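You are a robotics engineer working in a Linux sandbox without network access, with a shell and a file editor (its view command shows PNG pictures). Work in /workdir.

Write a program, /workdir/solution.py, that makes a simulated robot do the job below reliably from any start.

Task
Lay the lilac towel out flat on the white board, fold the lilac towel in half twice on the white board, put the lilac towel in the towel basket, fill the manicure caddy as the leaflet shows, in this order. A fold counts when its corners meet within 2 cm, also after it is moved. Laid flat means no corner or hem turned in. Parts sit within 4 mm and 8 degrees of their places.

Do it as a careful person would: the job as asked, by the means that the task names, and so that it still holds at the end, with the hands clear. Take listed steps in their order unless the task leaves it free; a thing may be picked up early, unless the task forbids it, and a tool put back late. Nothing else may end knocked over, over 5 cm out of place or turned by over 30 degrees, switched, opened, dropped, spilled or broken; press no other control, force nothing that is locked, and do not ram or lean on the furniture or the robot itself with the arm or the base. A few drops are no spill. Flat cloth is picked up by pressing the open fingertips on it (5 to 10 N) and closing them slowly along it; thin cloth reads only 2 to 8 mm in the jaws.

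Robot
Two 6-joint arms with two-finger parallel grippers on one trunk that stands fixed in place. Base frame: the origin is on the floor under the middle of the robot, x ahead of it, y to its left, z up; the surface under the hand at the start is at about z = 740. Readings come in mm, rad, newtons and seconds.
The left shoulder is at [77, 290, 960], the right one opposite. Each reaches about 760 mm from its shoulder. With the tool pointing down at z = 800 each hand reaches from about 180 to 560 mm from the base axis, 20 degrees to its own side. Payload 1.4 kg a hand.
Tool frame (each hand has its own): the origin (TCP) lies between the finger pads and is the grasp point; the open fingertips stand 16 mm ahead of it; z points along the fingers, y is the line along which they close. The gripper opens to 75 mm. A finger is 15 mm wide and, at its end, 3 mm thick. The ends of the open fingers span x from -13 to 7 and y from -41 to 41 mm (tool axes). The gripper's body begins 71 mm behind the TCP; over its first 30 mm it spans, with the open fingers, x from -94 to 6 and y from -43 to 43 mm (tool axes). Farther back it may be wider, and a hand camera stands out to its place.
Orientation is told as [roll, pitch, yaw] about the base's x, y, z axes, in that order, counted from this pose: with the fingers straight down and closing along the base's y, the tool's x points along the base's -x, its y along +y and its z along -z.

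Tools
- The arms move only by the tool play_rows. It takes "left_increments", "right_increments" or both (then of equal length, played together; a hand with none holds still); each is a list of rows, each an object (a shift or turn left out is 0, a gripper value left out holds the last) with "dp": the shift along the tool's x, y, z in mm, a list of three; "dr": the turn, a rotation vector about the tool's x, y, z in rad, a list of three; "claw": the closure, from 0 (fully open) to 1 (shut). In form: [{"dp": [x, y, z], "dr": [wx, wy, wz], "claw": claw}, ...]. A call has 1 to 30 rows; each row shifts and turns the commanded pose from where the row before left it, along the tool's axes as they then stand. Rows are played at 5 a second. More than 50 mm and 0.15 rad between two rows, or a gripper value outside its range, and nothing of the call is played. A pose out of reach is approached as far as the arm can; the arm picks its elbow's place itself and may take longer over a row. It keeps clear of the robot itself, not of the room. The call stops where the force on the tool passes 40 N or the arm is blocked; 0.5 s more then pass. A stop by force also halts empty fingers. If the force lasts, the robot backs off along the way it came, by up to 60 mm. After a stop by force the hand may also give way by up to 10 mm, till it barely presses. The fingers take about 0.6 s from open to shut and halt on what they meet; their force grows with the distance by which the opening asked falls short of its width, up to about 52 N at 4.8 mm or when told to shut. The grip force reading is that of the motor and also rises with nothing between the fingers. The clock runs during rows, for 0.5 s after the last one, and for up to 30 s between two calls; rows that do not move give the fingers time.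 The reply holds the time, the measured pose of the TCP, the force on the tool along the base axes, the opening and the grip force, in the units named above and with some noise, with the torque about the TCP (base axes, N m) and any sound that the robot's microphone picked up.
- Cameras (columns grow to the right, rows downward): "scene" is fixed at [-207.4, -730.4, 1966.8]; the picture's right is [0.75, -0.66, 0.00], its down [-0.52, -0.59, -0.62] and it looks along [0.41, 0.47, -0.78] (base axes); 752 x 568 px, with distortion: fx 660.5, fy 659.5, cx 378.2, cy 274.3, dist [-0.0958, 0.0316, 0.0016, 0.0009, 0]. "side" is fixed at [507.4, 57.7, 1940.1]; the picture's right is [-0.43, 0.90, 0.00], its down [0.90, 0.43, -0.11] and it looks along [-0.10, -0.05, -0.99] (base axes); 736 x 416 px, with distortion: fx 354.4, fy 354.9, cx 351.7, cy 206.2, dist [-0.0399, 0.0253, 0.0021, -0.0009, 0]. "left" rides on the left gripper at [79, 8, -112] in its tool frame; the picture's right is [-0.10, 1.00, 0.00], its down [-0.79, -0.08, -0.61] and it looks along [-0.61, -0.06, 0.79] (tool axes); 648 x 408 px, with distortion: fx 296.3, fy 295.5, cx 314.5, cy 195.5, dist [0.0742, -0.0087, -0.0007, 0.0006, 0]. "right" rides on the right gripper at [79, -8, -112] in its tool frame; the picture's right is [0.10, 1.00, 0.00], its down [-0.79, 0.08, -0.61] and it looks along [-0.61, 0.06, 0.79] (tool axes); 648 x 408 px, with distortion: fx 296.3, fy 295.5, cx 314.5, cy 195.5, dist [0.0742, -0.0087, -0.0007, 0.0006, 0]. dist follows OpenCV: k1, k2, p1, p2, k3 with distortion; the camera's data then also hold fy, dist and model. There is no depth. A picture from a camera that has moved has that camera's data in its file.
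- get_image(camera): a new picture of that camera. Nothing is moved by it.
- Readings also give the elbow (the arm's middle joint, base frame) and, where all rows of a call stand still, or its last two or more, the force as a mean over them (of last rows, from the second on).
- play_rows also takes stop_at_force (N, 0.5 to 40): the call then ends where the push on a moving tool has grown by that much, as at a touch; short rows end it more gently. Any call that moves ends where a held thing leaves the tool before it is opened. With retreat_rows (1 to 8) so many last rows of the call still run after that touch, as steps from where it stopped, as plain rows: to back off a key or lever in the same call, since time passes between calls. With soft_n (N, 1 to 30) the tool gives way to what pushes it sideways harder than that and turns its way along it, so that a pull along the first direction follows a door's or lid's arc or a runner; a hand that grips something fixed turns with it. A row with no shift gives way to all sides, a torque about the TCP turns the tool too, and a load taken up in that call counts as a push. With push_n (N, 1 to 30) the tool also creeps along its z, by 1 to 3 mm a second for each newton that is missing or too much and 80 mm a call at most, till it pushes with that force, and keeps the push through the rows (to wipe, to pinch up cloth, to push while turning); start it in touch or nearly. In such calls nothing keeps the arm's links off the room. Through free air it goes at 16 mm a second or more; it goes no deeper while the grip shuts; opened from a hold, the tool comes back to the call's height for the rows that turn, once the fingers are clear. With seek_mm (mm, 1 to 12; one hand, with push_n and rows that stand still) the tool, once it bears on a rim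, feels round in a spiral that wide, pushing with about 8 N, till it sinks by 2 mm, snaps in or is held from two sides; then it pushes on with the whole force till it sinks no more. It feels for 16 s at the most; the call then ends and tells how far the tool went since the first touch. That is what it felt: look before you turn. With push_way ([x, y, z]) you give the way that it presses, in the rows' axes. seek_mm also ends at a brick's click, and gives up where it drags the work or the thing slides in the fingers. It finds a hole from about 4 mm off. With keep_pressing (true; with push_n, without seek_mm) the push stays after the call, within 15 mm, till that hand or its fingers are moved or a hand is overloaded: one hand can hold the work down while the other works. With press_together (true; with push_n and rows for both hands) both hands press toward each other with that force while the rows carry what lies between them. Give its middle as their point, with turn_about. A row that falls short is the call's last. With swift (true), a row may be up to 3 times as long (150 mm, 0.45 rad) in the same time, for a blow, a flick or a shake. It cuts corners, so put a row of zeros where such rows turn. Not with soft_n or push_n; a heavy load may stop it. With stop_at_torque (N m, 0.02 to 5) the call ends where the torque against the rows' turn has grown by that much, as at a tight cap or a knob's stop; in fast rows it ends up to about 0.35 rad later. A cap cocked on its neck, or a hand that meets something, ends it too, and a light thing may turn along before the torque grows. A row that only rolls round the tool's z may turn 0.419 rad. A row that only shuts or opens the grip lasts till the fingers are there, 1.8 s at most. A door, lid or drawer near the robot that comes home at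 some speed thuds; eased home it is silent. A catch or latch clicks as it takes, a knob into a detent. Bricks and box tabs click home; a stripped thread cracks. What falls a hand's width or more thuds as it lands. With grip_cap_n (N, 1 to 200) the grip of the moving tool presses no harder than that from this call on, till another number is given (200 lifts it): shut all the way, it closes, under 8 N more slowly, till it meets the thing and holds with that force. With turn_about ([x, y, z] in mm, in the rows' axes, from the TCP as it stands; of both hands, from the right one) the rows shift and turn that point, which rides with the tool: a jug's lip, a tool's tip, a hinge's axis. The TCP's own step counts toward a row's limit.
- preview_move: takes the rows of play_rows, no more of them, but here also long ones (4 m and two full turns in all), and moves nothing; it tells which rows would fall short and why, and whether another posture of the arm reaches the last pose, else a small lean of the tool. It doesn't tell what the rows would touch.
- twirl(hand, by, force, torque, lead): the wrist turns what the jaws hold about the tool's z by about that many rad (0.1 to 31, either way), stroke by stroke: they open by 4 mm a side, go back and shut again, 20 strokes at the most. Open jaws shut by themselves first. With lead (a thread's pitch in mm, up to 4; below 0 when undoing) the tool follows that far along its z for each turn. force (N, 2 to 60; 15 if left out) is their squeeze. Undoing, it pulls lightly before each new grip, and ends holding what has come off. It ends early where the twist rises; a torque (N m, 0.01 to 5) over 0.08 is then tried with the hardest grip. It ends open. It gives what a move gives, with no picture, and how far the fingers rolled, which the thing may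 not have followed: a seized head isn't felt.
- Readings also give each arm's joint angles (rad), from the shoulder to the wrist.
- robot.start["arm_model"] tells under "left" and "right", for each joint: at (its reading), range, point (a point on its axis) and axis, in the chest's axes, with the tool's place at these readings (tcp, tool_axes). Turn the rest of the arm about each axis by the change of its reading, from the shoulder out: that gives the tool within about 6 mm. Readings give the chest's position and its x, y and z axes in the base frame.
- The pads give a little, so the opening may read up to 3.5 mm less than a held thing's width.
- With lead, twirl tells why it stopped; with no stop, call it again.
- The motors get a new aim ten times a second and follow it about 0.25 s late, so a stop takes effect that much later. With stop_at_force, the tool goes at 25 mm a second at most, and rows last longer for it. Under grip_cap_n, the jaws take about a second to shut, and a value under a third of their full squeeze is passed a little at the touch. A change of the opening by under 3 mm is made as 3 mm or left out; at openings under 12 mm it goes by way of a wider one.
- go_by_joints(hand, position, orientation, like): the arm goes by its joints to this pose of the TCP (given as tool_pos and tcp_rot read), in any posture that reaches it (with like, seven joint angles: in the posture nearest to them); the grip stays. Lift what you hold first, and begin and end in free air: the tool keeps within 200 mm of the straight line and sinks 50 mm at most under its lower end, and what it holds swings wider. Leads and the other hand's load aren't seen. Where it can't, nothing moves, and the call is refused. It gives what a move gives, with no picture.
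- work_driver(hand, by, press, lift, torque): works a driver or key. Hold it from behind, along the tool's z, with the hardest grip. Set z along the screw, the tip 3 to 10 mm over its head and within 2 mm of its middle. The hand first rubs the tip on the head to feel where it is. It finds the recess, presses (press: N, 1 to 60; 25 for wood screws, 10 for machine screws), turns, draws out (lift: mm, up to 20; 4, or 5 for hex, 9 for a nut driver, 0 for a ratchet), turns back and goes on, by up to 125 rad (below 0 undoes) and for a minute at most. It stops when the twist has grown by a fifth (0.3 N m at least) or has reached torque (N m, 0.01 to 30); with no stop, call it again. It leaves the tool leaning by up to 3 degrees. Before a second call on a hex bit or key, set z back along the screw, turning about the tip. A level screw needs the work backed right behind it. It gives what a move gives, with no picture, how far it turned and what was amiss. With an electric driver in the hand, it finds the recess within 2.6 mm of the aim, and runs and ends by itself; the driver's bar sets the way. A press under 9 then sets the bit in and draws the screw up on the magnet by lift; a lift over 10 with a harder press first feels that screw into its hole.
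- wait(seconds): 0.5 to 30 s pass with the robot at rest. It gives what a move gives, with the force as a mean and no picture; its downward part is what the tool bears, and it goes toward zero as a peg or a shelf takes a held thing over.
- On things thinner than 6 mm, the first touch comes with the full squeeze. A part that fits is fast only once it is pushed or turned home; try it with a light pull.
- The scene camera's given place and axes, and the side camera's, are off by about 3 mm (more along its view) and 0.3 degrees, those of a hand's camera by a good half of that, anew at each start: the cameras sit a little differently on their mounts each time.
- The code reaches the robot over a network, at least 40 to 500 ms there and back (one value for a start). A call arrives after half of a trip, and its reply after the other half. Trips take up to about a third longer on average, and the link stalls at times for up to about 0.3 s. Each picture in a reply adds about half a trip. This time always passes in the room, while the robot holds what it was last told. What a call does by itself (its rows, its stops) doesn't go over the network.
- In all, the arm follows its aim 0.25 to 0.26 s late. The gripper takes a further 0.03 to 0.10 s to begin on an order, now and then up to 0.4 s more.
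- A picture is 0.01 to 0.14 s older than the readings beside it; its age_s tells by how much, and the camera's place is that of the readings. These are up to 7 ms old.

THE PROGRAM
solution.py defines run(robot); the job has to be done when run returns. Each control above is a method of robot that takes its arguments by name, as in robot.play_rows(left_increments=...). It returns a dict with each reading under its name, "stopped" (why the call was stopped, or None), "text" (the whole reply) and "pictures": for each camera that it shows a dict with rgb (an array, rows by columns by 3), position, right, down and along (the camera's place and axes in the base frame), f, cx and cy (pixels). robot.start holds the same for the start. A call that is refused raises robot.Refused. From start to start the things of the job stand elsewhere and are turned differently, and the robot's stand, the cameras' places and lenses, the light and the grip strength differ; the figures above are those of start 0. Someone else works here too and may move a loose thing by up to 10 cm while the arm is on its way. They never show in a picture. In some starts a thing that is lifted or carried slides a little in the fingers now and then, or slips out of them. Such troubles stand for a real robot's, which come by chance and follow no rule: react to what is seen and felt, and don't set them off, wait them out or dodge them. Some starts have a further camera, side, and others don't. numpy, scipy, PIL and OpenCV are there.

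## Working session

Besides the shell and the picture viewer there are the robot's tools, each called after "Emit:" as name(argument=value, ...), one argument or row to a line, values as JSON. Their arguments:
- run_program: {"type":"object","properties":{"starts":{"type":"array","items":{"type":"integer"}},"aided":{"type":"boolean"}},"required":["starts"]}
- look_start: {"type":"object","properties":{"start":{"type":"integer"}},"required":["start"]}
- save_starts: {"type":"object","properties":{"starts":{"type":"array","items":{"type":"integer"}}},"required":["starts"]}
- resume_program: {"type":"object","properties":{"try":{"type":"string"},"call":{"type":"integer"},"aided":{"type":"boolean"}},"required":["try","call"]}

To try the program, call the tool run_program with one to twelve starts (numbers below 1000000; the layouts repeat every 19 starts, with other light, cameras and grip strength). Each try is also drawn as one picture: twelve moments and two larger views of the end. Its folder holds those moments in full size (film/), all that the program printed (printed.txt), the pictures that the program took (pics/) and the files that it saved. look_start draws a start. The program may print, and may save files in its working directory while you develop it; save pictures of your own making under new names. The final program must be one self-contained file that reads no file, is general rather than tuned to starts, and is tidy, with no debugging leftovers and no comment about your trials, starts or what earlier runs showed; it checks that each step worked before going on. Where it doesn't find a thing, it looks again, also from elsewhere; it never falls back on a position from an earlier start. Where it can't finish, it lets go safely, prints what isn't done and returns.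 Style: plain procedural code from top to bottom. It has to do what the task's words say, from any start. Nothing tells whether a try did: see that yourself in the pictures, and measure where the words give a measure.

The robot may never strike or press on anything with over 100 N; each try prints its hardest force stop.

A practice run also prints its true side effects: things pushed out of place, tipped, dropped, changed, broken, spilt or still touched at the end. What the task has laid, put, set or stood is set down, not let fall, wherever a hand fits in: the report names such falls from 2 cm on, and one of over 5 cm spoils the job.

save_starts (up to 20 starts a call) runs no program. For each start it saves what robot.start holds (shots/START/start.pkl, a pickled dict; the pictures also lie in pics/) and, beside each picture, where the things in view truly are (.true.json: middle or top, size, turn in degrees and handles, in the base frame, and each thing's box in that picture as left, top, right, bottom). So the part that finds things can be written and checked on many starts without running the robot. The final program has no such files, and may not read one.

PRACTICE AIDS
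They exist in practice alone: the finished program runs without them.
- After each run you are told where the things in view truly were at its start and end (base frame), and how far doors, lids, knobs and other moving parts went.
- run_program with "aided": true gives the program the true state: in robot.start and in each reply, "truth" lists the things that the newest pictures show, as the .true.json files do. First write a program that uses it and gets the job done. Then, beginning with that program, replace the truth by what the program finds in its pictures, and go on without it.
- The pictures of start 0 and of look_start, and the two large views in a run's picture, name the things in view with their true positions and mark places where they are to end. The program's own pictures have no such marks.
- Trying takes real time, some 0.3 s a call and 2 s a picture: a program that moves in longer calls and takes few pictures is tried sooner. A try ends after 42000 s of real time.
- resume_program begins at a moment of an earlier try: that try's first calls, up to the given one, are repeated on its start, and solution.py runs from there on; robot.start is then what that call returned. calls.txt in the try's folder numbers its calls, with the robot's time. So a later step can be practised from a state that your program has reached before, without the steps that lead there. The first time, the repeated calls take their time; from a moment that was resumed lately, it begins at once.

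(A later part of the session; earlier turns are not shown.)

```bash
cd /workdir; cat src/60_pinch.py src/62_flatten.py
```

```text
# ---------------------------------------------------------------- holding the towel

HEM_INSET, HEM_DEPTH, CORNER_DEPTH = 20.0, 36.0, 45.0


def square_to(way, toward):
    """The unit vector at right angles to way that points more to the side of toward."""
    across = unit([-way[1], way[0]])
    return across if across @ toward >= 0 else -across


def plan_pinch(st, hand, edge, inward, depth, corner=None, thick=3.0, margin=7.0):
    """How to pinch the towel at its edge, or None: the outer finger beyond the edge, the inner one depth within it.

    The flap that stands up between the fingers lies down again by itself when it is let go.
    """
    width = depth + margin
    side, pitch = [grid.ravel() for grid in np.meshgrid([-1, 1], np.arange(-4, 18) * 0.05)]
    cost, pose = least_costly(st, hand, at_height(edge + inward * (depth - margin) / 2, BOARD_Z),
                              tool_axes(bearing(inward) + side * np.pi / 2, pitch), np.abs(pitch - 0.15), in_the_way(st, hand), width, 0.07)
    if pose is None:
        return None
    return SimpleNamespace(edge=edge, inward=inward, depth=depth, margin=margin, width=width, thick=thick, corner=corner, cost=cost,
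                           axes=rot_of(np.cross(at_height(inward, 0), UP) * thick / width) @ pose[1])


def pinch_pose(grip, up, shut=0.0):
    """The pose at the pinch's beginning (shut 0) or end (1); the inner finger stays while the outer one sweeps in."""
    along = (grip.depth - grip.margin) / 2 + shut * (grip.width / 2 - 3)
    return tip_pose(at_height(grip.edge + along * grip.inward, BOARD_Z + grip.thick * (1 + shut) / 2 + up), grip.axes)


def aim_pinch(st, hand, grip):
    """Correct a pinch by a picture from above it; False if the towel is not there any more."""
    towel = towel_map(st, look_at_board(st, hand), BOARD_Z + max(grip.thick, 3.0))
    if grip.corner is not None and read_map(towel, ndimage.binary_erosion(towel.seen, iterations=12), grip.corner) > 0.9:
        corner = corner_near(towel, grip.corner, 25)
        if corner is None:
            return False
        grip.edge, grip.corner = grip.edge + corner - grip.corner, corner
    along = np.arange(-22.0, 30.0)
    strip = grip.edge + along[:, None, None] * grip.inward + np.arange(-7, 8, 2)[:, None] * square_to(grip.inward, grip.inward)
    if read_map(towel, towel.seen, strip).min() < 0.9:
        return True
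    cloth = read_map(towel, towel.mask, strip).max(1) > 0.5
    if not cloth.any():
        return False
    if not cloth[0]:
        grip.edge = grip.edge + along[cloth.argmax()] * grip.inward
    return True


def holds(st, hand):
    return st.reply[hand + "_grip_width"] > 0.8


def carry(st, ways, speed, things=None):
    """Take the hands through their lists of (fingertips, axes); False if the towel has left one of them."""
    things = round_the_board(st) if things is None else things
    arrived = go(st, {hand: [leaning(st, hand, tip, axes, things) for tip, axes in way] for hand, way in ways.items()}, speed)
    st.grips = {hand: grip for hand, grip in st.grips.items() if holds(st, hand)}
    return arrived and all(hand in st.grips for hand in ways)


def pinch(st, grips, force=7.0, high=14.0):
    """Pinch the towel and raise it a little; False unless each of these hands has got it."""
    things = in_the_way(st, next(iter(grips)))
    park(st, [hand for hand in HANDS if hand not in grips and hand not in st.grips])
    above = {hand: leaning(st, hand, at_height(grip.edge + grip.inward * grip.depth / 2, BOARD_Z + high + 60), grip.axes, things, grip.width)
             for hand, grip in grips.items()}
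    if not swing_to(st, above, things, {hand: grip.width for hand, grip in grips.items()}):
        return False
    if not all(aim_pinch(st, hand, grip) for hand, grip in grips.items()):
        return False
    go(st, {hand: [pinch_pose(grip, high)] for hand, grip in grips.items()}, 18)
    settle(st, {hand: pinch_pose(grip, high) for hand, grip in grips.items()}, 2.5, 1)
    go(st, {hand: [pinch_pose(grip, 3)] for hand, grip in grips.items()}, 8)
    pushes = {hand: [pressing(hand, joints_to_read(st, hand, *pinch_pose(grip, 1, shut)), -force * UP) for shut in (0, 1)]
              for hand, grip in grips.items()}
    shift_aims(st, {hand: push[0] for hand, push in pushes.items()})
    play(st, {hand: np.linspace(*push, 9)[1:] for hand, push in pushes.items()},
         {hand: np.linspace(grip.width, 0, 9)[1:] for hand, grip in grips.items()})
    for hand, grip in grips.items():
        grip.tip = tip_now(st, hand)
    st.grips.update(grips)
    return carry(st, {hand: [(grip.tip + 30 * UP, grip.axes)] for hand, grip in grips.items()}, 12)


def let_go(st, hands, width=40.0, way=((0, 30), (0, 80)), things=None):
    """Open the fingers and leave by a way of (outward, up) steps."""
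    things = round_the_board(st) if things is None else things
    set_jaws(st, {hand: width for hand in hands}, 3)
    poses = {}
    for hand in hands:
        tip, axes, grip = tip_now(st, hand), pose_now(st, hand)[1], st.grips.pop(hand, None)
        outward = 0.0 if grip is None else -unit(axes @ grip.axes.T @ at_height(grip.inward, 0) * [1, 1, 0])
        poses[hand] = [leaning(st, hand, tip + out * outward + up * UP, axes, things, width) for out, up in way]
    go(st, poses, 14)


def lay_back(st):
    """Lay the towel back to where it was pinched and let go of it."""
    if st.grips:
        carry(st, {hand: [((tip_now(st, hand) + grip.tip) / 2 + 30 * UP, grip.axes), (grip.tip + 10 * UP, grip.axes)]
                   for hand, grip in st.grips.items()}, 16)
    low = [hand for hand in HANDS if hand in st.grips or tip_now(st, hand)[2] < 800]
    if low:
        let_go(st, low)


# ---------------------------------------------------------------- laying the towel out flat
#
# Held by the two corners of a long hem, the towel hangs open and can be laid down flat. Where no such two
# corners show, one hand draws the towel out over the board, which brings corners into the open.

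def rated_corners(st, towel):
    """The outline's corners, each with the chance that it is one of the towel's own."""
    corners = towel_corners(towel)
    for corner in corners:
        hinted = any(norm(corner.place - hint) < 35 for hint in st.hints) and corner.opening < 2.0
        corner.sure = max(corner.like, 0.45 * hinted, 0.12 * np.exp(-corner.opening))
        corner.luck = np.exp(st.random.normal(0, 0.04 * st.rounds))
    return corners


def plan_corner(st, hand, corner, toward):
    """The best pinch at a corner for a pull toward this way, or None; its slant is its angle from that hem."""
    hem, other = corner.sides[np.argsort(-corner.sides @ toward)]
    options = [(0.25, np.pi / 4, corner.place, corner.inward, CORNER_DEPTH)]
    if corner.like > 0.3:
        options += [(0.0, np.pi / 2, corner.place + HEM_INSET * hem, square_to(hem, other), HEM_DEPTH),
                    (0.3, 0.0, corner.place + HEM_INSET * other, square_to(other, hem), HEM_DEPTH)]
    grips = []
    for cost, slant, edge, inward, depth in options:
        grip = plan_pinch(st, hand, edge, inward, depth, corner.place if corner.like > 0.5 else None)
        if grip is not None:
            grip.cost, grip.slant, grip.sure, grip.body = grip.cost + cost, slant, corner.sure, corner.inward * corner.like
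            grips.append(grip)
    return min(grips, key=lambda grip: grip.cost, default=None)


def span_worth(span):
    """What two corners this far apart are worth: most those of a long hem, least those of a diagonal."""
    return np.interp(span, (170, 230, 285, 320, 385, 400), (0.0, 0.55, 0.6, 1.0, 1.0, 0.3))


def hem_leads(corner, place):
    """Whether a straight hem runs from this corner toward a place that is a long hem's length away."""
    way = place - corner.place
    return 345 < norm(way) < 378 and ((corner.sides @ unit(way) > 0.975) & (corner.lengths > 110)).any()


def best_pair(st, corners):
    """Pinches for both hands at two likely corners, or None."""
    best = (0.17, None)
    for left in corners:
        for right in corners:
            way = right.place - left.place
            chance = max(left.sure * right.sure, 0.6 * left.like * hem_leads(left, right.place), 0.6 * right.like * hem_leads(right, left.place))
            worth = chance * span_worth(norm(way)) * left.luck * right.luck
            if worth <= best[0] or way[1] > 0.25 * norm(way):
                continue
            grips = {"left": plan_corner(st, "left", left, way), "right": plan_corner(st, "right", right, -way)}
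            if None not in grips.values() and hands_apart(*[pinch_pose(grip, 0) for grip in grips.values()]) > 30:
                cost = 0.3 * sum(grip.cost for grip in grips.values()) + 0.15 * (1 + unit(way)[1])
                best = max(best, (worth * np.exp(-cost), grips), key=lambda item: item[0])
    return best[1]


def best_single(st, towel, corners):
    """A pinch for one hand at the likeliest corner or, where none is in reach, anywhere on the towel."""
    options = [(corner.sure * corner.luck, hand, plan_corner(st, hand, corner, corner.inward)) for corner in corners for hand in HANDS]
    inside = towel.grid[ndimage.binary_erosion(towel.mask, iterations=12)]
    for spot in st.random.permutation(inside)[:6]:
        for hand in HANDS:
            inward = heading(azimuth(hand, spot) + np.pi / 2)
            grip = plan_pinch(st, hand, spot - 20 * inward, inward, CORNER_DEPTH)
            if grip is not None:
                grip.sure = 0.0
            options.append((0.005 if st.rounds % 6 else 10.0, hand, grip))
    options = [(worth * np.exp(-0.5 * grip.cost + 0.15 * SIDE[hand]), {hand: grip}) for worth, hand, grip in options if grip is not None]
    if not options:
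        raise GiveUp("the towel is out of reach")
    return max(options, key=lambda item: item[0])[1]


def turned_to(grip, inward):
    """The pinch's axes, turned so that the cloth leaves the fingers this way."""
    return turn(2, bearing(inward) - bearing(grip.inward)) @ grip.axes


def draw_out(st, hand):
    """Let the towel hang from one hand, then trail it over the board to that hand's side, keeping hold."""
    grip, board = st.grips[hand], pose_of(st, "board")
    begin = np.array([np.clip(board[0] - 130, 250, 330), board[1] - (190 if hand == "left" else -150)])
    end = np.array([min(board[0] + 130, 610), board[1] + 190 * SIDE[hand]])
    axes, tip = turned_to(grip, begin - end), tip_now(st, hand)
    park(st, [OTHER[hand]])
    over = at_height((tip[:2] + board[:2]) / 2, max(tip[2], 1000))
    if not carry(st, {hand: [(over, grip.axes), (at_height(begin, 1190), axes)]}, 35):
        return False
    way = [(at_height(begin + share * (end - begin), z), axes) for share, z in ((0.12, 1130), (0.5, 980), (0.85, 860), (1, 815))]
    return carry(st, {hand: way}, 25)


def second_corner(st, hand):
    """With the towel drawn out by the other hand: a pinch for this one at another corner, or None."""
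    held, board = tip_now(st, OTHER[hand])[:2], pose_of(st, "board")
    points = board_points(st)
    towel = towel_map(st, look_over(st, hand, points[norm(points[:, :2] - held) > 170]))
    edge = outline(towel)[0]
    st.hints = [edge[norm(edge - held).argmax()]] if len(edge) else []
    if st.grips[OTHER[hand]].sure < 0.3:
        return None
    best = (0.05, None)
    for corner in rated_corners(st, towel):
        way = held - corner.place
        worth = corner.sure * corner.luck * span_worth(norm(way) + 45)
        grip = plan_corner(st, hand, corner, way) if worth > best[0] else None
        if grip is not None:
            best = max(best, (worth * np.exp(-0.3 * grip.cost), grip), key=lambda item: item[0])
    st.grips[OTHER[hand]].slant, st.grips[OTHER[hand]].body = np.pi / 4, np.zeros(2)
    return best[1]


def spread_out(st):
    """Lift the towel by both hands, pull its hem straight and lay it down from the board's one end to the other."""
    grips, board = dict(st.grips), pose_of(st, "board")
    tips = {hand: tip_now(st, hand) for hand in HANDS}
    way, middle = (tips["left"] - tips["right"])[:2], (tips["left"] + tips["right"])[:2] / 2
    clean = min(norm(grip.body) for grip in grips.values()) > 0.3
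    body = 1.0 if clean and cross(way, sum(grip.body for grip in grips.values())) < 0 else -1.0
    axes = {hand: turned_to(grip, body * np.sin(grip.slant) * heading(board[2]) - SIDE[hand] * np.cos(grip.slant) * heading(board[2] + np.pi / 2))
            for hand, grip in grips.items()}
    near_hem = max(258.0 - board[0], -160.0)
    aside = np.clip(30 - board[1], 0, 15)

    def ways(half, *spots):
        return {hand: [(placed(board, [x, aside + SIDE[hand] * half, z]), axes[hand]) for x, z in spots] for hand in HANDS}

    half, hang = min(norm(way) / 2, 160.0) - 15, np.clip(430.0 - board[0], -60, 60)
    swing, centre = wrap(board[2] + np.pi / 2 - bearing(way)), placed(board, [hang, aside, 0])[:2]
    lift = {hand: [(at_height(middle + share * (centre - middle) + SIDE[hand] * reach * heading(bearing(way) + share * swing), z),
                    axes[hand] if share > 0.6 else pose_now(st, hand)[1])
                   for share, reach, z in ((0, norm(way) / 2 - 10, 880), (0.35, half, 1000), (0.7, half, 1060), (1, half, 1080))] for hand in HANDS}
    if not carry(st, lift, 30):
        return False
    for half in np.arange(half + 22, 240, 12.5):
        if not carry(st, ways(half, (hang, 1080)), 10):
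            return False
        span = norm(tip_now(st, "left") - tip_now(st, "right"))
        if 2 * half - span > 14:
            break
    depth = TOWEL_LONG if span < 285 else TOWEL_SHORT if span < 370 else 220.0
    length = depth - 30
    end = near_hem + 30 if body > 0 else near_hem + min(length, TOWEL_SHORT + 10)
    spots = [(end + body * ahead, BOARD_Z + up) for ahead, up in ((length + 25, length + 60), (length + 12, length + 10),
                                                                  (0.65 * length, 0.69 * length), (0.22 * length, 0.26 * length), (0, 10))]
    if not carry(st, ways(span / 2 + 2, spots[0]), 25) or not carry(st, ways(span / 2 + 2, *spots[1:]), 20):
        return False
    st.hints = [tip_now(st, hand)[:2] + 20 * SIDE[hand] * heading(board[2] + np.pi / 2) - 20 * body * heading(board[2]) for hand in HANDS]
    return True


def open_up(st, towel):
    """One round of opening the towel; it ends with the hands empty."""
    st.rounds += 1
    corners = rated_corners(st, towel)
    grips = (st.rounds % 6 and best_pair(st, corners)) or best_single(st, towel, corners)
    if not pinch(st, grips):
        lay_back(st)
    for _ in range(3):
        if len(st.grips) == 1:
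            hand = next(iter(st.grips))
            second = draw_out(st, hand) and second_corner(st, OTHER[hand])
            if not second or not pinch(st, {OTHER[hand]: second}):
                break
        if len(st.grips) < 2 or spread_out(st):
            break
    set_down(st)


def set_down(st):
    """Lower the hands that hold the towel to the board, let go, and take all hands up."""
    low = {hand: [(at_height(tip_now(st, hand), BOARD_Z + 20), pose_now(st, hand)[1])] for hand in st.grips if tip_now(st, hand)[2] > BOARD_Z + 30}
    if low:
        carry(st, low, 20)
    hands = [hand for hand in HANDS if hand in st.grips or tip_now(st, hand)[2] < 800]
    if hands:
        let_go(st, hands)
```

```bash
cd /workdir; cat src/64_fold.py src/90_run.py; cat dev/rig.py; cat dev/t31.py; cat dev/e6.py; cat dev/load.py
```

```text
# ---------------------------------------------------------------- folding the towel and putting it away

# Flat, halved and quartered: the sides along the board's x and y, and the height of the outline.
SHAPES = (((TOWEL_SHORT - 3, TOWEL_LONG - 2), CLOTH_Z), ((140.0, TOWEL_LONG), 753.0), ((143.0, 186.0), 762.0))
BASKET_SIZE = np.array([280.0, 240.0])
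BASKET_RIM = 784.0

# In the second fold the inner ply runs ahead of the outer one; the first fold leaves it short by as much.
PLY_LEAD = {"left": -12.0, "right": 2.0}


def arc(begin, end, axes, shares):
    """Spots on the arch over which a hem is carried from begin to end."""
    rise = 0.4 * norm((end - begin)[:2]) * np.interp(shares, (0, 0.25, 0.5, 0.8, 0.97, 1), (0, 0.68, 1, 0.55, 0.12, 0))
    return [(begin + share * (end - begin) + up * UP, axes) for share, up in zip(shares, rise)]


def fold_over(st, targets, offsets, pulls, height, z):
    """Carry the pinched hems over to where they meet the target corners, as the hands' cameras find those.

    offsets lead from each target to the fingertips' last place; pulls first draw the whole towel along.
    """
    grips = dict(st.grips)
    begins = {hand: grip.tip + at_height(pulls[hand], 0) for hand, grip in grips.items()}
    targets = {hand: targets[hand] + pulls[hand] - 8 * grip.inward for hand, grip in grips.items()}

    def arcs(*shares):
        return {hand: arc(begins[hand], at_height(targets[hand] + offsets[hand], BOARD_Z + height), grip.axes, shares)
                for hand, grip in grips.items()}

    if not carry(st, {hand: [(begins[hand] + at_height(15 * grip.inward, 50), grip.axes)] + arcs(0.3, 0.5)[hand]
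                      for hand, grip in grips.items()}, 14):
        return False
    for within, shares in ((45, (0.8, 0.95)), (14, (1.0,))):
        for hand in grips:
            found = corner_near(towel_map(st, look_at_board(st, hand), z), targets[hand], within)
            targets[hand] = targets[hand] if found is None else found
        if not carry(st, arcs(*shares), 12):
            return False
    settle(st, {hand: leaning(st, hand, *way[0], round_the_board(st)) for hand, way in arcs(1.0).items()}, 2.5, 1)
    return True


def fold_forward(st, corners):
    """Both hands lay the near hem on the far one, where they reach it well."""
    grips, hems = {}, {}
    for hand in HANDS:
        near, far = corners[0, hand], corners[1, hand]
        hems[hand] = unit(corners[0, OTHER[hand]] - near)
        grips[hand] = plan_pinch(st, hand, near + HEM_INSET * hems[hand], square_to(hems[hand], far - near), HEM_DEPTH, near)
    if None in grips.values():
        return False
    if not pinch(st, grips):
        lay_back(st)
        return True
    board = pose_of(st, "board")
    far_hem = max(500.0 - board[0], -24.0) + 8
    pull = min(far_hem - np.mean([local_to(board, corners[1, hand])[0] for hand in HANDS]), 0) * heading(board[2])
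    offsets = {}
    for hand, grip in grips.items():
        hem = unit(corners[1, OTHER[hand]] - corners[1, hand])
        offsets[hand] = ((grip.tip[:2] - grip.corner) @ hems[hand] - PLY_LEAD[hand]) * hem - HEM_DEPTH * square_to(hem, grip.inward)
    if fold_over(st, {hand: corners[1, hand] for hand in HANDS}, offsets, {hand: pull for hand in HANDS}, 16, CLOTH_Z):
        let_go(st, HANDS)
    else:
        lay_back(st)
    return True


def fold_across(st, corners):
    """The left hand lays the left end on the right one."""
    hem = unit(corners[1, "right"] - corners[1, "left"])
    end = unit(corners[0, "left"] - corners[1, "left"])
    grip = plan_pinch(st, "left", corners[1, "left"] + 55 * end, hem, 55.0, corners[1, "left"], 6.0, 9.0)
    if grip is None:
        return False
    if not pinch(st, {"left": grip}, 9.0, 25.0):
        lay_back(st)
        return True
    back = square_to(hem, end)
    offset = (grip.tip[:2] - grip.corner) @ back * back - 43 * hem
    room = BOARD_SIZE[1] / 2 - 5 - local_to(pose_of(st, "board"), grip.edge)[1]
    pull = -np.clip(norm(corners[1, "right"] + offset - arm_base("left")[:2]) - 530, 0, room + 40) * hem
    if fold_over(st, {"left": corners[1, "right"]}, {"left": offset}, {"left": pull}, 30, SHAPES[1][1]):
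        let_go(st, ["left"], 45.0, ((0, 20), (45, 40), (60, 80)))
    else:
        lay_back(st)
    return True


def basket_in(st, view):
    """The basket's pose by its dark wicker walls, or None."""
    board = pose_of(st, "board")
    grid = level_grid(board[:2] - (330, 720), board[:2] + (300, -60), 3.0, (BOARD_Z + BASKET_RIM) / 2)
    pixels = project(view, grid)
    seen, light = in_sight(view, pixels), np.log(sample(view.soft, pixels).sum(-1) + 1)
    dark = seen * np.clip((np.log(0.42 * st.white.sum()) - light) / 0.25, -1, 1)
    fit, pose = best_rectangle(dark, grid, BASKET_SIZE, ((-15, -1, 1), (10, 28, -0.5), (-50, -28, -0.5)), np.radians(np.arange(-90, 90, 3)))
    st.flaws = fit
    return pose if fit > 0.7 else None


def basket_points(pose):
    return placed(pose, level_grid((-160, -140), (161, 141), 40, BASKET_RIM).reshape(-1, 3))


def find_basket(st):
    """The basket's pose and the view that shows it; it is looked for to the right of the board."""
    park(st, ["left"])
    views = []
    for ahead, aside in ((-40, -390), (-40, -390), (60, -480), (-120, -480)):
        views.append(look_over(st, "right", basket_points([*placed(pose_of(st, "board"), [ahead, aside, 0])[:2], 0.0]), views))
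        pose = basket_in(st, views[-1])
        if pose is not None:
            return pose, views[-1]
    raise GiveUp("the towel basket is not to be seen")


def put_away(st, corners):
    """The right hand takes the folded towel by its open end, so that its corners stay together, and lays it in the basket."""
    basket = find_basket(st)[0]
    end = corners[0, "right"] - corners[1, "right"]
    inward = square_to(end, corners[1, "left"] - corners[1, "right"])
    grip = plan_pinch(st, "right", corners[1, "right"] + 0.42 * end, inward, 50.0, None, 12.0, 12.0)
    if grip is None:
        return False
    size = SHAPES[2][0][1]
    length, inward = size - grip.depth + 10, at_height(inward, 0)
    if not pinch(st, {"right": grip}, 10.0, 45.0) or not carry(st, {"right": [(grip.tip + ahead * inward + up * UP, grip.axes)
                                                                              for ahead, up in ((0.3 * length, 0.7 * length), (0.7 * length, length + 80))]}, 16):
        lay_back(st)
        return True
    things, way = round_the_board(st)[:-1], at_height(heading(basket[2]), 0)
    axes = turned_to(grip, way)
    last = at_height(basket, BOARD_Z + 24) + way * (grip.depth - size / 2 - 5)
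    spots = [(last + ahead * way + up * UP, axes) for ahead, up in ((length - 15, length + 70), (length - 15, length - 5),
                                                                  (0.6 * length, 0.7 * length), (0.2 * length, 0.3 * length), (0, 0))]
    if carry(st, {"right": spots[:1]}, 22, things) and carry(st, {"right": spots[1:]}, 12, things):
        let_go(st, ["right"], 45.0, things=things)
    else:
        lay_back(st)
    return True


def in_basket(st):
    """Whether the towel lies within the basket, still in its folded shape."""
    basket, view = find_basket(st)
    edge = outline(towel_map(st, view, SHAPES[2][1]))[0]
    if len(edge) < 80:
        return False
    size = np.sort(cv2.minAreaRect(edge.astype(np.float32))[1])
    st.flaws = size, np.abs(local_to(basket, edge)).max(0)
    return (np.abs(local_to(basket, edge)) < BASKET_SIZE / 2 - 4).all() and (np.abs(size - SHAPES[2][0]) < 22).all()


def tend_towel(st):
    """Look at the towel and take the step that its shape calls for, till it lies folded in the basket."""
    steps, reached = (fold_forward, fold_across, put_away), 0
    for _ in range(30):
        towel = see_towel(st)
        note_white(st, [towel.view])
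        for stage in range(reached, -1, -1):
            corners = as_rectangle(st, towel.view, *SHAPES[stage])
            if corners is not None and steps[stage](st, corners):
                if stage == 2 and in_basket(st):
                    return
                reached, st.rounds, st.hints = min(stage + 1, 2), 0, []
                break
        else:
            reached = 0
            open_up(st, towel)
    raise GiveUp("the towel does not get flat and folded")


# ---------------------------------------------------------------- the job

def start_state(robot):
    start = robot.start
    st = SimpleNamespace(robot=robot, reply=start, camera={}, aim={}, seen_at={}, adrift={hand: False for hand in HANDS})
    st.bottles, st.white = leaflet_order(), np.array([220.0, 205.0, 185.0])
    st.grips, st.hints, st.rounds, st.random = {}, [], 0, np.random.default_rng(0)
    st.belief = np.zeros(52)
    st.doubt = np.diag(np.r_[ARM_SIGMA, ARM_SIGMA, [100.0, 100.0, 1.0] * 2] ** 2)
    for hand in HANDS:
        place, axes = read_pose(start, hand)
        view = raw_view(hand, start["pictures"][hand] if hand in start.get("pictures", {})
                        else robot.get_image(camera=hand)["pictures"][hand])
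        view.place, view.axes = axes.T @ (view.place - place), axes.T @ view.axes
        st.camera[hand] = view
        st.aim[hand] = st.seen_at[hand] = joints_for(hand, place, axes)
    return st


# ======== experiment rig (development only)
import os, pickle, time, copy, traceback
np.set_printoptions(precision=1, suppress=True, linewidth=200)
RUN = int(os.path.basename(os.getcwd()).split('_')[0]) if os.path.basename(os.getcwd())[0].isdigit() else int(os.environ.get('RUN', 0))
START = int(os.getcwd().split('_start')[-1].split('_')[0]) if '_start' in os.getcwd() else 0


class Logged:
    def __init__(self, robot):
        self.robot, self.start, self.Refused, self.log, self.st, self.truth, self.tag = robot, robot.start, robot.Refused, [], None, robot.start.get('truth'), ''
        self.known = {}
        self.t0 = time.time()
        self.note(robot.start)

    def note(self, r):
        for t in r.get('truth') or []:
            if 'centre' in t: self.known[t['name']] = t

    def __getattr__(self, name):
        def call(**kw):
            r = getattr(self.robot, name)(**kw)
            self.note(r)
            keep = {k: v for k, v in r.items() if k not in ('pictures', 'truth')}
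            keep['pictures'] = {c: {k: v for k, v in p.items() if k != 'rgb'} for c, p in (r.get('pictures') or {}).items()}
            self.log.append(dict(n=len(self.log) + 1, call=name, kw=kw, tag=self.tag, r=keep, real=time.time() - self.t0, truth=dict(self.known),
                                 aim=dict(self.st.aim) if self.st else None, belief=self.st.belief.copy() if self.st else None,
                                 doubt=self.st.doubt.astype(np.float32) if self.st and name == 'get_image' else None,
                                 seen_at=dict(self.st.seen_at) if self.st else None))
            if r.get('stopped') or 'out of reach' in r.get('text', ''):
                say("   !! call", len(self.log), self.tag, r.get('stopped'), [l for l in r['text'].split(chr(10)) if 'reach' in l])
            return r
        return call

    def save(self):
        pickle.dump(self.log, open('log.pkl', 'wb'))


def mine(st, p):
    """A true place in my frame (by the board)."""
    b = st.robot.known['white board']
    p = np.asarray(p, float)
    return placed(pose_of(st, 'board'), at_height(local_to(np.array([*b['centre'][:2], np.radians(b['yaw'] + 90)]), p), p[..., 2]))


def own_corners(st):
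    return mine(st, st.robot.known['lilac towel']['own_corners'])


def tell(st, tag, hands=()):
    st.robot.tag = tag
    t = st.robot.known.get('lilac towel', {})
    s = '%s #%d t=%.0f real=%.0f open=%s' % (tag, len(st.robot.log), st.reply['t'], time.time() - st.robot.t0, t.get('lies_open'))
    for h in hands:
        p, R = pose_now(st, h)
        s += ' | %s %s w=%.1f F=%s' % (h[0], p, st.reply[h + '_grip_width'], st.reply[h + '_force'])
        if t:
            c = (own_corners(st) - p) @ R
            k = norm(c).argmin()
            s += ' corner%d in tool %s' % (k, c[k])
    say(s)


def resumed(robot):
    """The state that an earlier try had at the call from which this one goes on."""
    import glob
    here = robot.start
    for d in sorted(glob.glob('/workdir/runs/*_start%d' % START) + glob.glob('/workdir/runs/*_start%d_*' % START), reverse=True):
        if not os.path.exists(d + '/log.pkl') or os.path.samefile(d, '.'): continue
        L = pickle.load(open(d + '/log.pkl', 'rb'))
        for i, l in enumerate(L):
            r = l['r']
            if 't' in r and abs(r['t'] - here['t']) < 0.6 and all(norm(np.subtract(r[h + '_tool_pos'], here[h + '_tool_pos'])) < 1.5 for h in HANDS):
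                say('resumed from', d, l['n'], r['t'], here['t'])
                first = pickle.load(open(d + '/start.pkl', 'rb'))
                st = start_state(SimpleNamespace(start=first))
                shots = [e for e in L if e['doubt'] is not None]
                st.doubt = ([e for e in shots if e['n'] > l['n']] or shots[-1:])[0]['doubt'].astype(float)
                st.robot, st.reply, st.belief, st.aim, st.seen_at = robot, here, l['belief'].copy(), dict(l['aim']), dict(l['seen_at'])
                robot.known = {**l['truth'], **robot.known}
                return st, first
    raise SystemExit('no such moment')


def experiment(robot, body):
    robot = Logged(robot)
    if robot.start['t'] > 0.5:
        st, first = resumed(robot)
    else:
        st, first = start_state(robot), robot.start
    robot.st = st
    pickle.dump({k: ({c: {**p, 'rgb': np.zeros(p['rgb'].shape, np.uint8)} for c, p in v.items() if c in HANDS} if k == 'pictures' else v) for k, v in first.items()}, open('start.pkl', 'wb'))
    try:
        body(st)
    except Exception:
        say(traceback.format_exc())
    finally:
        robot.save()


def say(*a):
    with open('res.txt', 'a') as f: print(*a, file=f)
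print_ = print



DEPTH = [0]
def trace(name, after=None, before=None):
    """Log each call of a function of the program."""
    inner = globals()[name]
    def outer(st, *a, **k):
        n0, t0, tag = len(st.robot.log), st.reply['t'], st.robot.tag
        label = ' '.join([name] + [x if isinstance(x, str) else x.name for x in a if isinstance(x, str) or hasattr(x, 'socket')])
        st.robot.tag = label
        if before: say('  ' * DEPTH[0] + '> ' + label, before(st, *a, **k))
        DEPTH[0] += 1
        try: r = inner(st, *a, **k)
        finally: DEPTH[0] -= 1; st.robot.tag = tag
        try: extra = after(st, r, *a, **k) if after else r
        except Exception as e: extra = 'log failed %r' % e
        if extra != 'quiet': say('  ' * DEPTH[0] + label, '#%d-%d t=%.0f+%.0f' % (n0, len(st.robot.log), t0, st.reply['t'] - t0), extra)
        if DEPTH[0] <= 1: st.robot.save()
        return r
    globals()[name] = outer


def ints(x): return np.round(x).astype(int).tolist()
def r1(x): return np.round(x, 1).tolist()
NAMES={'remover':'remover bottle','cuticle oil':'cuticle oil bottle','hand cream':'hand cream pot','base coat':'base coat bottle','red lacquer':'red lacquer bottle','plum lacquer':'plum lacquer bottle','top coat':'top coat bottle'}
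def true_foot(st,b):
    t=st.robot.known[NAMES[b.name]]; return np.array([*t['centre'][:2],t['centre'][2]-b.height/2])
def true_hole(st,b):
    c=st.robot.known['manicure caddy']; return placed([*c['centre'][:2],np.radians(c['yaw'])],at_height(b.socket,CADDY_Z))
def rel(st,b): return r1(true_foot(st,b)-true_hole(st,b)), st.robot.known[NAMES[b.name]]['tilt']


def trace_bottles():
    trace('locate_board', lambda st, r, v: r1(pose_of(st, 'board')[:2] - st.robot.known['white board']['centre'][:2]))
    trace('survey_kit', lambda st, r: (r1(pose_of(st, 'caddy')[:2] - mine(st, st.robot.known['manicure caddy']['centre'])[:2]),
          [None if b.foot is None else int(norm((b.foot - mine(st, true_foot(st, b)))[:2])) for b in st.bottles]))
    trace('take_bottle', lambda st, r, b, p, t: (r, 'hold', p.hold, 'lean %.2f tilt %.1f' % (np.arccos(-p.take[2, 2]), p.tilt), st.reply['left_grip_width'], st.reply['left_grip_force']))
    trace('look_with_bottle', lambda st, r, b, p, *a: (bool(r), 'mid', r1(held_pose(st, p)[0] + b.height / 2 * (held_pose(st, p)[1] - UP) - socket_of(st, b, CADDY_Z)), 'true', rel(st, b)))
    trace('release_bottle', lambda st, r, b, p: 'quiet', lambda st, b, p: (r1(held_pose(st, p)[0] - socket_of(st, b, CADDY_Z)), rel(st, b)))
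    trace('seat_bottle', lambda st, r, b, p: (r, rel(st, b)))
    trace('stand_bottle', lambda st, r, b, *a: rel(st, b))
    trace('in_socket', lambda st, r, b, v: 'quiet' if r else (len(v), rel(st, b)))
    trace('fill_socket', lambda st, r, b: '')
    trace('fill_caddy', lambda st, r: [rel(st, b) for b in st.bottles])
from load import *
f2=lambda d:{k:round(float(v),2) for k,v in d.items()}
def surveys(T):
    for i in T.shots:
        l=T.L[i]; c=l['kw']['camera']
        if c not in HANDS: continue
        prev=[e['r'] for e in T.L[:i] if 't' in e['r']]
        if prev and prev[-1][c+'_grip_width']<0.5 and l['r']['pictures'][c]['position'][2]>1000: yield i
if __name__=='__main__':
  for d in sorted(glob.glob('/workdir/runs/00[6-9]_start*')):
    T=Try(d)
    for i in surveys(T):
        t=T.L[i]['truth']['lilac towel']; o=t['lies_open']; stage=0 if o>0.85 else None
        if '006' not in d: stage=1 if o>0.4 else 2
        if stage is None: continue
        v=T.view(i); T.st.flaws={}; r=as_rectangle(T.st,v,*SHAPES[stage]); C=T.corners(i)
        P=np.array(list(r.values())) if r else None
        print(d[-11:],i,o,stage,list(f2(T.st.flaws).values()),None if r is None else (norm(P-np.roll(P,-1,0)).round().tolist(),[round(norm(C[:,:2]-p).min()) for p in P]),'real %.2f'%outline(towel_map(T.st,v))[1].mean())
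trace_bottles()
def body(st):
    locate_board(st,[make_view(st,n,p) for n,p in st.robot.start['pictures'].items()])
    park(st,HANDS); v=[]
    for k in range(2): v.append(look_over(st,'left',board_points(st),v))
    fill_caddy(st); park(st,['left'])
def run(robot): experiment(robot,body)
# rebuild views from a try's log
import sys,pickle,glob,json,os; sys.path.insert(0,'/workdir/dev')
from core import *
from mont import mont
np.set_printoptions(precision=1,suppress=True,linewidth=200)
class Try:
    def __init__(s,d):
        s.d=d; s.L=pickle.load(open(d+'/log.pkl','rb')); k=int(d.rstrip('/').split('_start')[-1]); s.k=k
        pics={c:s.picture('%s/pics/000_%s.png'%(d,c)) for c in ('left','right','scene','side') if os.path.exists('%s/pics/000_%s.png'%(d,c))}
        if os.path.exists(d+'/start.pkl'): start=pickle.load(open(d+'/start.pkl','rb'))
        else: start=pickle.load(open(f'/workdir/shots/{k}/start.pkl','rb'))
        s.start=start; s.st=start_state(SimpleNamespace(start=start))
        files=sorted(glob.glob(d+'/pics/*.png'),key=lambda f:int(os.path.basename(f).split('_')[0])); files=[f for f in files if not os.path.basename(f).startswith('000')]
        s.shots=[i for i,l in enumerate(s.L) if l['call']=='get_image']
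        s.file=dict(zip(s.shots,files))
    def picture(s,f):
        p=json.load(open(f[:-4]+'.json')); p['rgb']=cv2.imread(f)[:,:,::-1].copy(); return p
    def view(s,i):
        """view of log entry i, with the calibration as it was after that picture"""
        l=s.L[i]; st=s.st; nxt=s.L[min(i+1,len(s.L)-1)]
        st.reply=[e['r'] for e in s.L[:i] if 't' in e['r']][-1] if any('t' in e['r'] for e in s.L[:i]) else s.start
        st.belief=nxt['belief'].copy(); st.seen_at=dict(nxt['seen_at']); st.doubt=l['doubt'].astype(float); st.aim=dict(l['aim'])
        c=l['kw']['camera']; p=dict(l['r']['pictures'][c]); p['rgb']=cv2.imread(s.file[i])[:,:,::-1].copy()
        v=make_view(st,c,p)
        if i==len(s.L)-1 and c in HANDS: v=register(st,v,'board',board_edges,(28,12,5,3),40) or v
        return v
    def mine(s,i,p):
        b=s.L[i]['truth']['white board']; p=np.asarray(p,float)
        return placed(pose_of(s.st,'board'),at_height(local_to(np.array([*b['centre'][:2],np.radians(b['yaw']+90)]),p),p[...,2]))
    def corners(s,i): return s.mine(i,s.L[i]['truth']['lilac towel']['own_corners'])
def ortho(v,B,z=748,step=1.0,half=(240,280)):
    g=level_grid(B[:2]-half,B[:2]+half,step,z); px=project(v,g)
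    im=sample(v.rgb,px)[...,::-1]*(0.5+0.5*in_sight(v,px))[...,None]
    return np.ascontiguousarray(im[::-1,::-1]).astype(np.uint8), (lambda p: np.stack([g[-1,-1,1]-np.asarray(p)[...,1],g[-1,-1,0]-np.asarray(p)[...,0]],-1)/step)
```

```bash
cd /workdir; cat src/80_fill.py
```

```text
# ---------------------------------------------------------------- filling the caddy, with the left hand

BOTTLE_GRIP_N = 30.0
OVER_BOTTLES_Z = 850.0
ENTRY_TILT = 0.2


def socket_of(st, bottle, z=SOCKET_Z):
    return placed(pose_of(st, "caddy"), at_height(bottle.socket, z))


def caddy_points(st):
    return placed(pose_of(st, "caddy"), level_grid((-100, -65), (101, 66), 32, CADDY_Z + 10).reshape(-1, 3))


def fit_caddy(st, view, least=30):
    """Correct the caddy's pose and the calibration by its edges in this view; the view as corrected, or None."""
    fitted = register(st, view, "caddy", caddy_edges(st.bottles), (9, 5, 3), least)
    for bottle in st.bottles:
        if bottle.placed:
            bottle.foot = socket_of(st, bottle)
    return fitted


def survey_kit(st):
    """Find the caddy and the bottles that are not in it yet, looking from more sides until all have shown."""
    board = pose_of(st, "board")
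    grid = level_grid((150, board[1] + 90), (board[0] + 300, board[1] + 760), 4.0, STANDING_Z)
    loose, views = [(bottle, bottle.foot) for bottle in st.bottles if not bottle.placed], []
    for aside in (0, 0, 0, 90, -90, 160):
        points = placed(board, level_grid((-220, 230 + aside), (201, 561 + aside), 55, 770.0).reshape(-1, 3))
        points = np.concatenate([points] + [last + 30 * ring(6) for _, last in loose if last is not None])
        views.append(look_over(st, "left", points, views, 400.0))
        if len(views) < 3:
            continue
        note_white(st, views)
        tinted = [tints(st, view) for view in views]
        sure, pose = find_caddy(st, views, tinted, grid, np.radians(np.arange(0, 360, 3)))
        if sure < 0.25:
            continue
        set_pose(st, "caddy", pose, 4.0)
        for bottle in st.bottles:
            bottle.foot = socket_of(st, bottle) if bottle.placed else None
        for bottle, last in sorted(loose, key=lambda item: item[0].tint == "white"):
            sure, foot = find_bottle(st, views, tinted, bottle, grid[grid[:, 0, 0] < board[0] + 190], last)
            bottle.foot = foot if sure > 0.12 else None
        if all(bottle.foot is not None for bottle in st.bottles):
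            break
    if all(bottle.foot is None for bottle in st.bottles):
        raise GiveUp("neither the caddy nor its bottles are to be seen")
    fit_caddy(st, without(look_over(st, "left", caddy_points(st), [], 260.0), st.bottles))


def bottle_blocks(st, bottle):
    """What the hand has to keep clear of while it handles this bottle; the leaflet leans back behind them all."""
    things = [block(pose_of(st, "caddy"), CADDY_SIZE, CADDY_Z - 6)]
    for other in others_than(st, bottle):
        things += [block([*other.foot[:2], 0], (0, 0), other.foot[2] + top, radius) for radius, _, top in other.tiers]
    board = pose_of(st, "board")
    return things + [block([*placed(board, [x + 200, 270, 0])[:2], board[2]], (400, 640), top)
                     for x, top in ((235, 800), (265, 900), (295, 1010))]


def grip_costs(st, bottle, foot, hold, width, axes, shifts):
    """What speaks against each of these axes for holding the bottle at foot, with the hand also at these shifts."""
    things, cost = bottle_blocks(st, bottle), 0.0
    place = np.broadcast_to(foot + hold * UP, axes.shape[:-1])
    for shift in shifts:
        room, gap = reachable(st, "left", place + shift, axes), clearance(place + shift, axes, width, things)
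        cost = np.maximum(cost, np.where((room > 0.06) & (gap > 3), 3 * np.maximum(0.3 - room, 0) + np.maximum(16 - gap, 0) / 12, np.inf))
    sight = np.linspace(place + 25 * UP + axes @ st.camera["left"].place, np.broadcast_to(foot + 10 * UP, place.shape), 12, axis=-2)
    hidden = ~past_shelf(sight[..., 0, :], foot)
    for thing in things[1:]:
        hidden |= gap_to(thing, sight, 6.0) < 0
    return cost + 0.4 * hidden


def plan_grip(st, bottle, goal, tilts):
    """How to take the bottle and to bring it to goal with one lean of the hand and one of these tilts; or None."""
    lean, yaw = np.meshgrid(np.arange(-2, 20) * 0.05, np.arange(-24, 25) * 0.1, indexing="ij")
    best = (np.inf, None)
    for rank, hold in enumerate(bottle.holds):
        thick = 2 * (bottle.cap if hold > bottle.neck else bottle.radius)
        wide, narrow = min(thick + 22, 70.0), thick + 14
        take, put = [tool_axes(yaw + azimuth("left", foot), lean) for foot in (bottle.foot, goal)]
        taking = 0.25 * np.abs(yaw) + grip_costs(st, bottle, bottle.foot, hold, wide, take, (0.0, 60 * UP, 15 * UP - 35 * take[..., 2]))
        standing = 0.25 * np.abs(yaw) + grip_costs(st, bottle, goal, hold, narrow, put, (0.0, 60 * UP))
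        for tilt in tilts:
            top = (20 * UP - hold * tilt * heading(yaw + azimuth("left", goal)) @ np.eye(3)[:2],)
            putting = standing + 0.5 * grip_costs(st, bottle, goal, hold, thick, tool_axes(yaw + azimuth("left", goal), lean + tilt), top)
            total = taking.min(1) + putting.min(1) + np.abs(lean[:, 0] - 0.2) + rank + 0.15 * (tilt < 0)
            row = total.argmin()
            plan = SimpleNamespace(hold=hold, thick=thick, wide=wide, narrow=narrow, tilt=tilt,
                                   take=take[row, taking[row].argmin()], put=put[row, putting[row].argmin()])
            best = min(best, (total[row], plan), key=lambda item: item[0])
    return best[1]


def overhead(st, bottle, plan, place, axes):
    """The pose above this one from which the hand, even with the bottle, passes over all the others."""
    tip = at_height(place, OVER_BOTTLES_Z + plan.hold) + axes @ FINGERTIP
    return leaning(st, "left", tip, axes, bottle_blocks(st, bottle), plan.wide)


def swing_over(st, plan, pose, width=None):
    roof = block([0, 0, 0], (3000, 3000), OVER_BOTTLES_Z + plan.hold - 30)
    return swing_to(st, {"left": pose}, [roof], width and {"left": width}, 35.0)


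def holding(st, plan):
    return abs(st.reply["left_grip_width"] - plan.thick) < 4.5


def held_pose(st, plan):
    """The foot and the axis of the bottle in the hand."""
    place, axes = pose_now(st, "left")
    return place + axes @ plan.foot, axes @ plan.axis


def measure_hold(st, bottle, plan, view):
    """See how the bottle sits between the fingers now."""
    foot, axis = view.tool + view.tool_axes @ plan.foot, view.tool_axes @ plan.axis
    closing, still = view.tool_axes[:, 1], np.zeros(3)
    ahead = np.cross(closing, axis)
    freedoms = np.array([np.r_[2.5 * ahead, still], np.r_[3 * axis, still], np.r_[closing, still],
                         0.04 * np.r_[-plan.hold * ahead, ahead], 0.012 * np.r_[-plan.hold * closing, closing]])
    view = without(view, others_than(st, bottle), foot)
    fits = [fit_bottle([view], bottle, foot, axis, freedoms)]
    if fits[0][2] < 0.7:
        for amounts in np.array([[0, slide, 0, swing, 0] for slide in (-4, -2, 0, 2) for swing in (-8, -4, 0, 4, 8)]):
            guess = (np.r_[foot, axis] + amounts @ freedoms).reshape(2, 3)
            found = fit_bottle([view], bottle, guess[0], unit(guess[1]), freedoms)
            fits.append((*found[:2], found[2] - 0.1))
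    foot, axis, fit = max(fits, key=lambda item: item[2])
    if fit > 0.45:
        plan.foot, plan.axis = (foot - view.tool) @ view.tool_axes, axis @ view.tool_axes


def take_bottle(st, bottle, plan, trusting):
    """Pick the bottle up; False if it was not where it had been seen, or did not come along."""
    axes = plan.take
    ready = bottle.foot + (plan.hold + 15) * UP - 35 * axes[:, 2]
    swing_over(st, plan, overhead(st, bottle, plan, ready, axes), plan.wide)
    go(st, {"left": [(ready + 15 * UP, axes), (ready, axes)]}, 22)
    view = look_at_board(st, "left")
    clear = without(view, others_than(st, bottle), bottle.foot)
    near = level_grid(bottle.foot[:2] - 6, bottle.foot[:2] + 7, 3.0, STANDING_Z)
    foot, _, fit = fit_bottle([clear], bottle, bottle.foot, UP, np.diag([2.5, 2.5, 1.5, 0, 0, 0])[:3], (10, 5, 2.5))
    if fit > 0.45 and bottle_likeness([clear], [tints(st, view)], bottle, near).max() > 0.25:
        bottle.foot = foot
    elif not trusting:
        go(st, {"left": [overhead(st, bottle, plan, ready, axes)]}, 25)
        return False
    place = bottle.foot + plan.hold * UP
    go(st, {"left": [(place, axes)]}, 12)
    settle(st, {"left": (place, axes)}, 2.5, 2)
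    play(st, {"left": np.tile(st.aim["left"], (6, 1))}, {"left": 0.0}, grip_cap_n=BOTTLE_GRIP_N)
    now, now_axes = pose_now(st, "left")
    plan.foot, plan.axis = (bottle.foot - now) @ now_axes, UP @ now_axes
    plan.foot[1] = plan.axis[1] = 0.0
    if holding(st, plan):
        go(st, {"left": [(place + 45 * UP, axes), overhead(st, bottle, plan, place, axes)]}, 18)
    if not holding(st, plan):
        release_bottle(st, bottle, plan)
        return False
    return True


def release_bottle(st, bottle, plan):
    set_jaws(st, {"left": plan.narrow}, 3)
    place, axes = pose_now(st, "left")
    above = overhead(st, bottle, plan, place, axes)
    go(st, {"left": [(place + min(45, max(above[0][2] - place[2], 0)) * UP, axes), above]}, 18)


def carrying_pose(plan, foot, tilt=0.0):
    """The hand's pose that has the bottle's foot here and the bottle upright, or tilted back by so much."""
    axes = rot_of(np.cross(plan.put @ plan.axis, UP) - tilt * plan.put[:, 1]) @ plan.put
    return foot - axes @ plan.foot, axes


def stand_bottle(st, bottle, plan, spot):
    """Stand the bottle on a free spot."""
    swing_over(st, plan, overhead(st, bottle, plan, *carrying_pose(plan, spot)))
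    if holding(st, plan):
        measure_hold(st, bottle, plan, look(st, "left"))
        go(st, {"left": [carrying_pose(plan, spot + 12 * UP)]}, 18)
        go(st, {"left": [carrying_pose(plan, spot - 4 * UP)]}, 5)
    bottle.foot = at_height(held_pose(st, plan)[0], spot[2])
    release_bottle(st, bottle, plan)


def look_with_bottle(st, bottle, plan, least):
    """A picture that corrects the caddy's pose and the hold on the bottle; False if the caddy is not where it was."""
    view = look(st, "left")
    clear = without(view, others_than(st, bottle))
    hide_bottle(clear, bottle, *held_pose(st, plan))
    found = fit_caddy(st, clear, least) is not None
    measure_hold(st, bottle, plan, seat_camera(st, view))
    tinted = [tints(st, view)]
    likes = [bottle_likeness([view], tinted, other, other.foot) if other.placed
             else socket_likeness([clear], tinted, other, socket_of(st, other)) for other in st.bottles]
    return found or np.sort(likes)[-2] > 0.4


def seat_bottle(st, bottle, plan):
    """Bring the bottle into its socket and let go; False if it is not in there.

    The socket is hardly wider than the bottle. Tilted, the foot's low side dips in from some millimetres off;
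    slid against the socket's wall and raised upright, the bottle follows.
    """
    ahead = unit(np.cross(plan.put[:, 1], UP))
    for aside in (0.0, 0.0, 2.5, -2.5):
        def entry(toward, up, share):
            foot = socket_of(st, bottle, CADDY_Z + up) - toward * np.sign(plan.tilt) * ahead + aside * plan.put[:, 1]
            return carrying_pose(plan, foot, share * plan.tilt)

        place, axes = carrying_pose(plan, socket_of(st, bottle, OVER_BOTTLES_Z))
        eye = place + axes @ st.camera["left"].place
        back = (eye[2] - CADDY_Z) * np.tan(np.arccos(-axes[2, 2]) + 0.28) - (place - eye) @ ahead
        swing_over(st, plan, overhead(st, bottle, plan, place - np.clip(back, 0, 130) * ahead, axes))
        loosen(st, "caddy", 2.0)
        if not holding(st, plan) or not look_with_bottle(st, bottle, plan, 30):
            return False
        above = overhead(st, bottle, plan, *entry(0, 0, 0))
        go(st, {"left": [above, entry(0, 45, 0), entry(-5, 9 + bottle.radius * ENTRY_TILT, 1)]}, 16)
        look_with_bottle(st, bottle, plan, 18)
        if not holding(st, plan):
            return False
        settle(st, {"left": entry(-5, 6 + bottle.radius * ENTRY_TILT, 1)}, 2.5, 1)
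        go(st, {"left": [entry(-4, -5, 1), entry(8, -7, 1), entry(5, -11, 0.3)]}, 4)
        if held_pose(st, plan)[0][2] < CADDY_Z - 5:
            go(st, {"left": [entry(1, SOCKET_Z - CADDY_Z - 7, 0)]}, 5)
            if held_pose(st, plan)[0][2] < SOCKET_Z + 7:
                release_bottle(st, bottle, plan)
                bottle.placed, bottle.foot = True, socket_of(st, bottle)
                return True
        go(st, {"left": [carrying_pose(plan, at_height(held_pose(st, plan)[0], CADDY_Z + 25)), above]}, 16)
    return False


def in_socket(st, bottle, views):
    """Whether these views show the bottle upright and down in its socket."""
    socket = socket_of(st, bottle)
    clear = [without(view, others_than(st, bottle), socket) for view in views]
    foot, axis, fit = fit_bottle(clear, bottle, socket, UP, np.diag([2.0, 2.0, 5.0, 0.04, 0.04, 0])[:5], lowest=CADDY_Z + 1)
    like = bottle_likeness(clear, [tints(st, view) for view in views], bottle, foot)
    return fit > 0.4 and like > 0.15 and norm((foot - socket)[:2]) < 4 and abs(foot[2] - SOCKET_Z) < 6 and axis[2] > 0.99


def free_spot(st, bottle):
    """A place on the empty board where the bottle can stand for a new grip."""
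    spots = placed(pose_of(st, "board"), level_grid((-130, 0), (131, 151), 25, BOARD_Z).reshape(-1, 3))
    crowded = sum(norm(spots - other.foot) < 90 for other in others_than(st, bottle))
    return spots[(np.abs(norm((spots - arm_base("left"))[:, :2]) - 400) - 0.3 * spots[:, 1] + 500 * crowded).argmin()]


def fill_socket(st, bottle):
    unseen = 0
    for _ in range(7):
        if bottle.foot is None:
            raise GiveUp(f"the {bottle.name} is not seen standing anywhere")
        spot, stood = free_spot(st, bottle), bottle.foot
        plan = plan_grip(st, bottle, socket_of(st, bottle), (ENTRY_TILT, -ENTRY_TILT))
        direct, plan = plan is not None, plan or plan_grip(st, bottle, spot, (0.0,))
        if plan is not None and take_bottle(st, bottle, plan, unseen > 0):
            if direct and seat_bottle(st, bottle, plan):
                return
            if direct:
                spot, plan.put = bottle.foot, plan.take
            stand_bottle(st, bottle, plan, spot)
        survey_kit(st)
        unseen = unseen + 1 if bottle.foot is not None and norm(bottle.foot - stood) < 6 else 0
    raise GiveUp(f"the {bottle.name} does not get into its socket")


def fill_caddy(st):
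    survey_kit(st)
    for _ in range(3):
        for bottle in st.bottles:
            if not bottle.placed:
                fill_socket(st, bottle)
        views = []
        while len(views) < 4:
            view = look_over(st, "left", caddy_points(st), views, 260.0)
            loosen(st, "caddy", 1.5)
            fit_caddy(st, without(view, st.bottles))
            views.append(seat_camera(st, view))
            wrong = [bottle for bottle in st.bottles if not in_socket(st, bottle, views)]
            if len(views) > 1 and not wrong:
                return
        for bottle in wrong:
            bottle.placed = False
        survey_kit(st)
    raise GiveUp("not all bottles are seen in their sockets")
```

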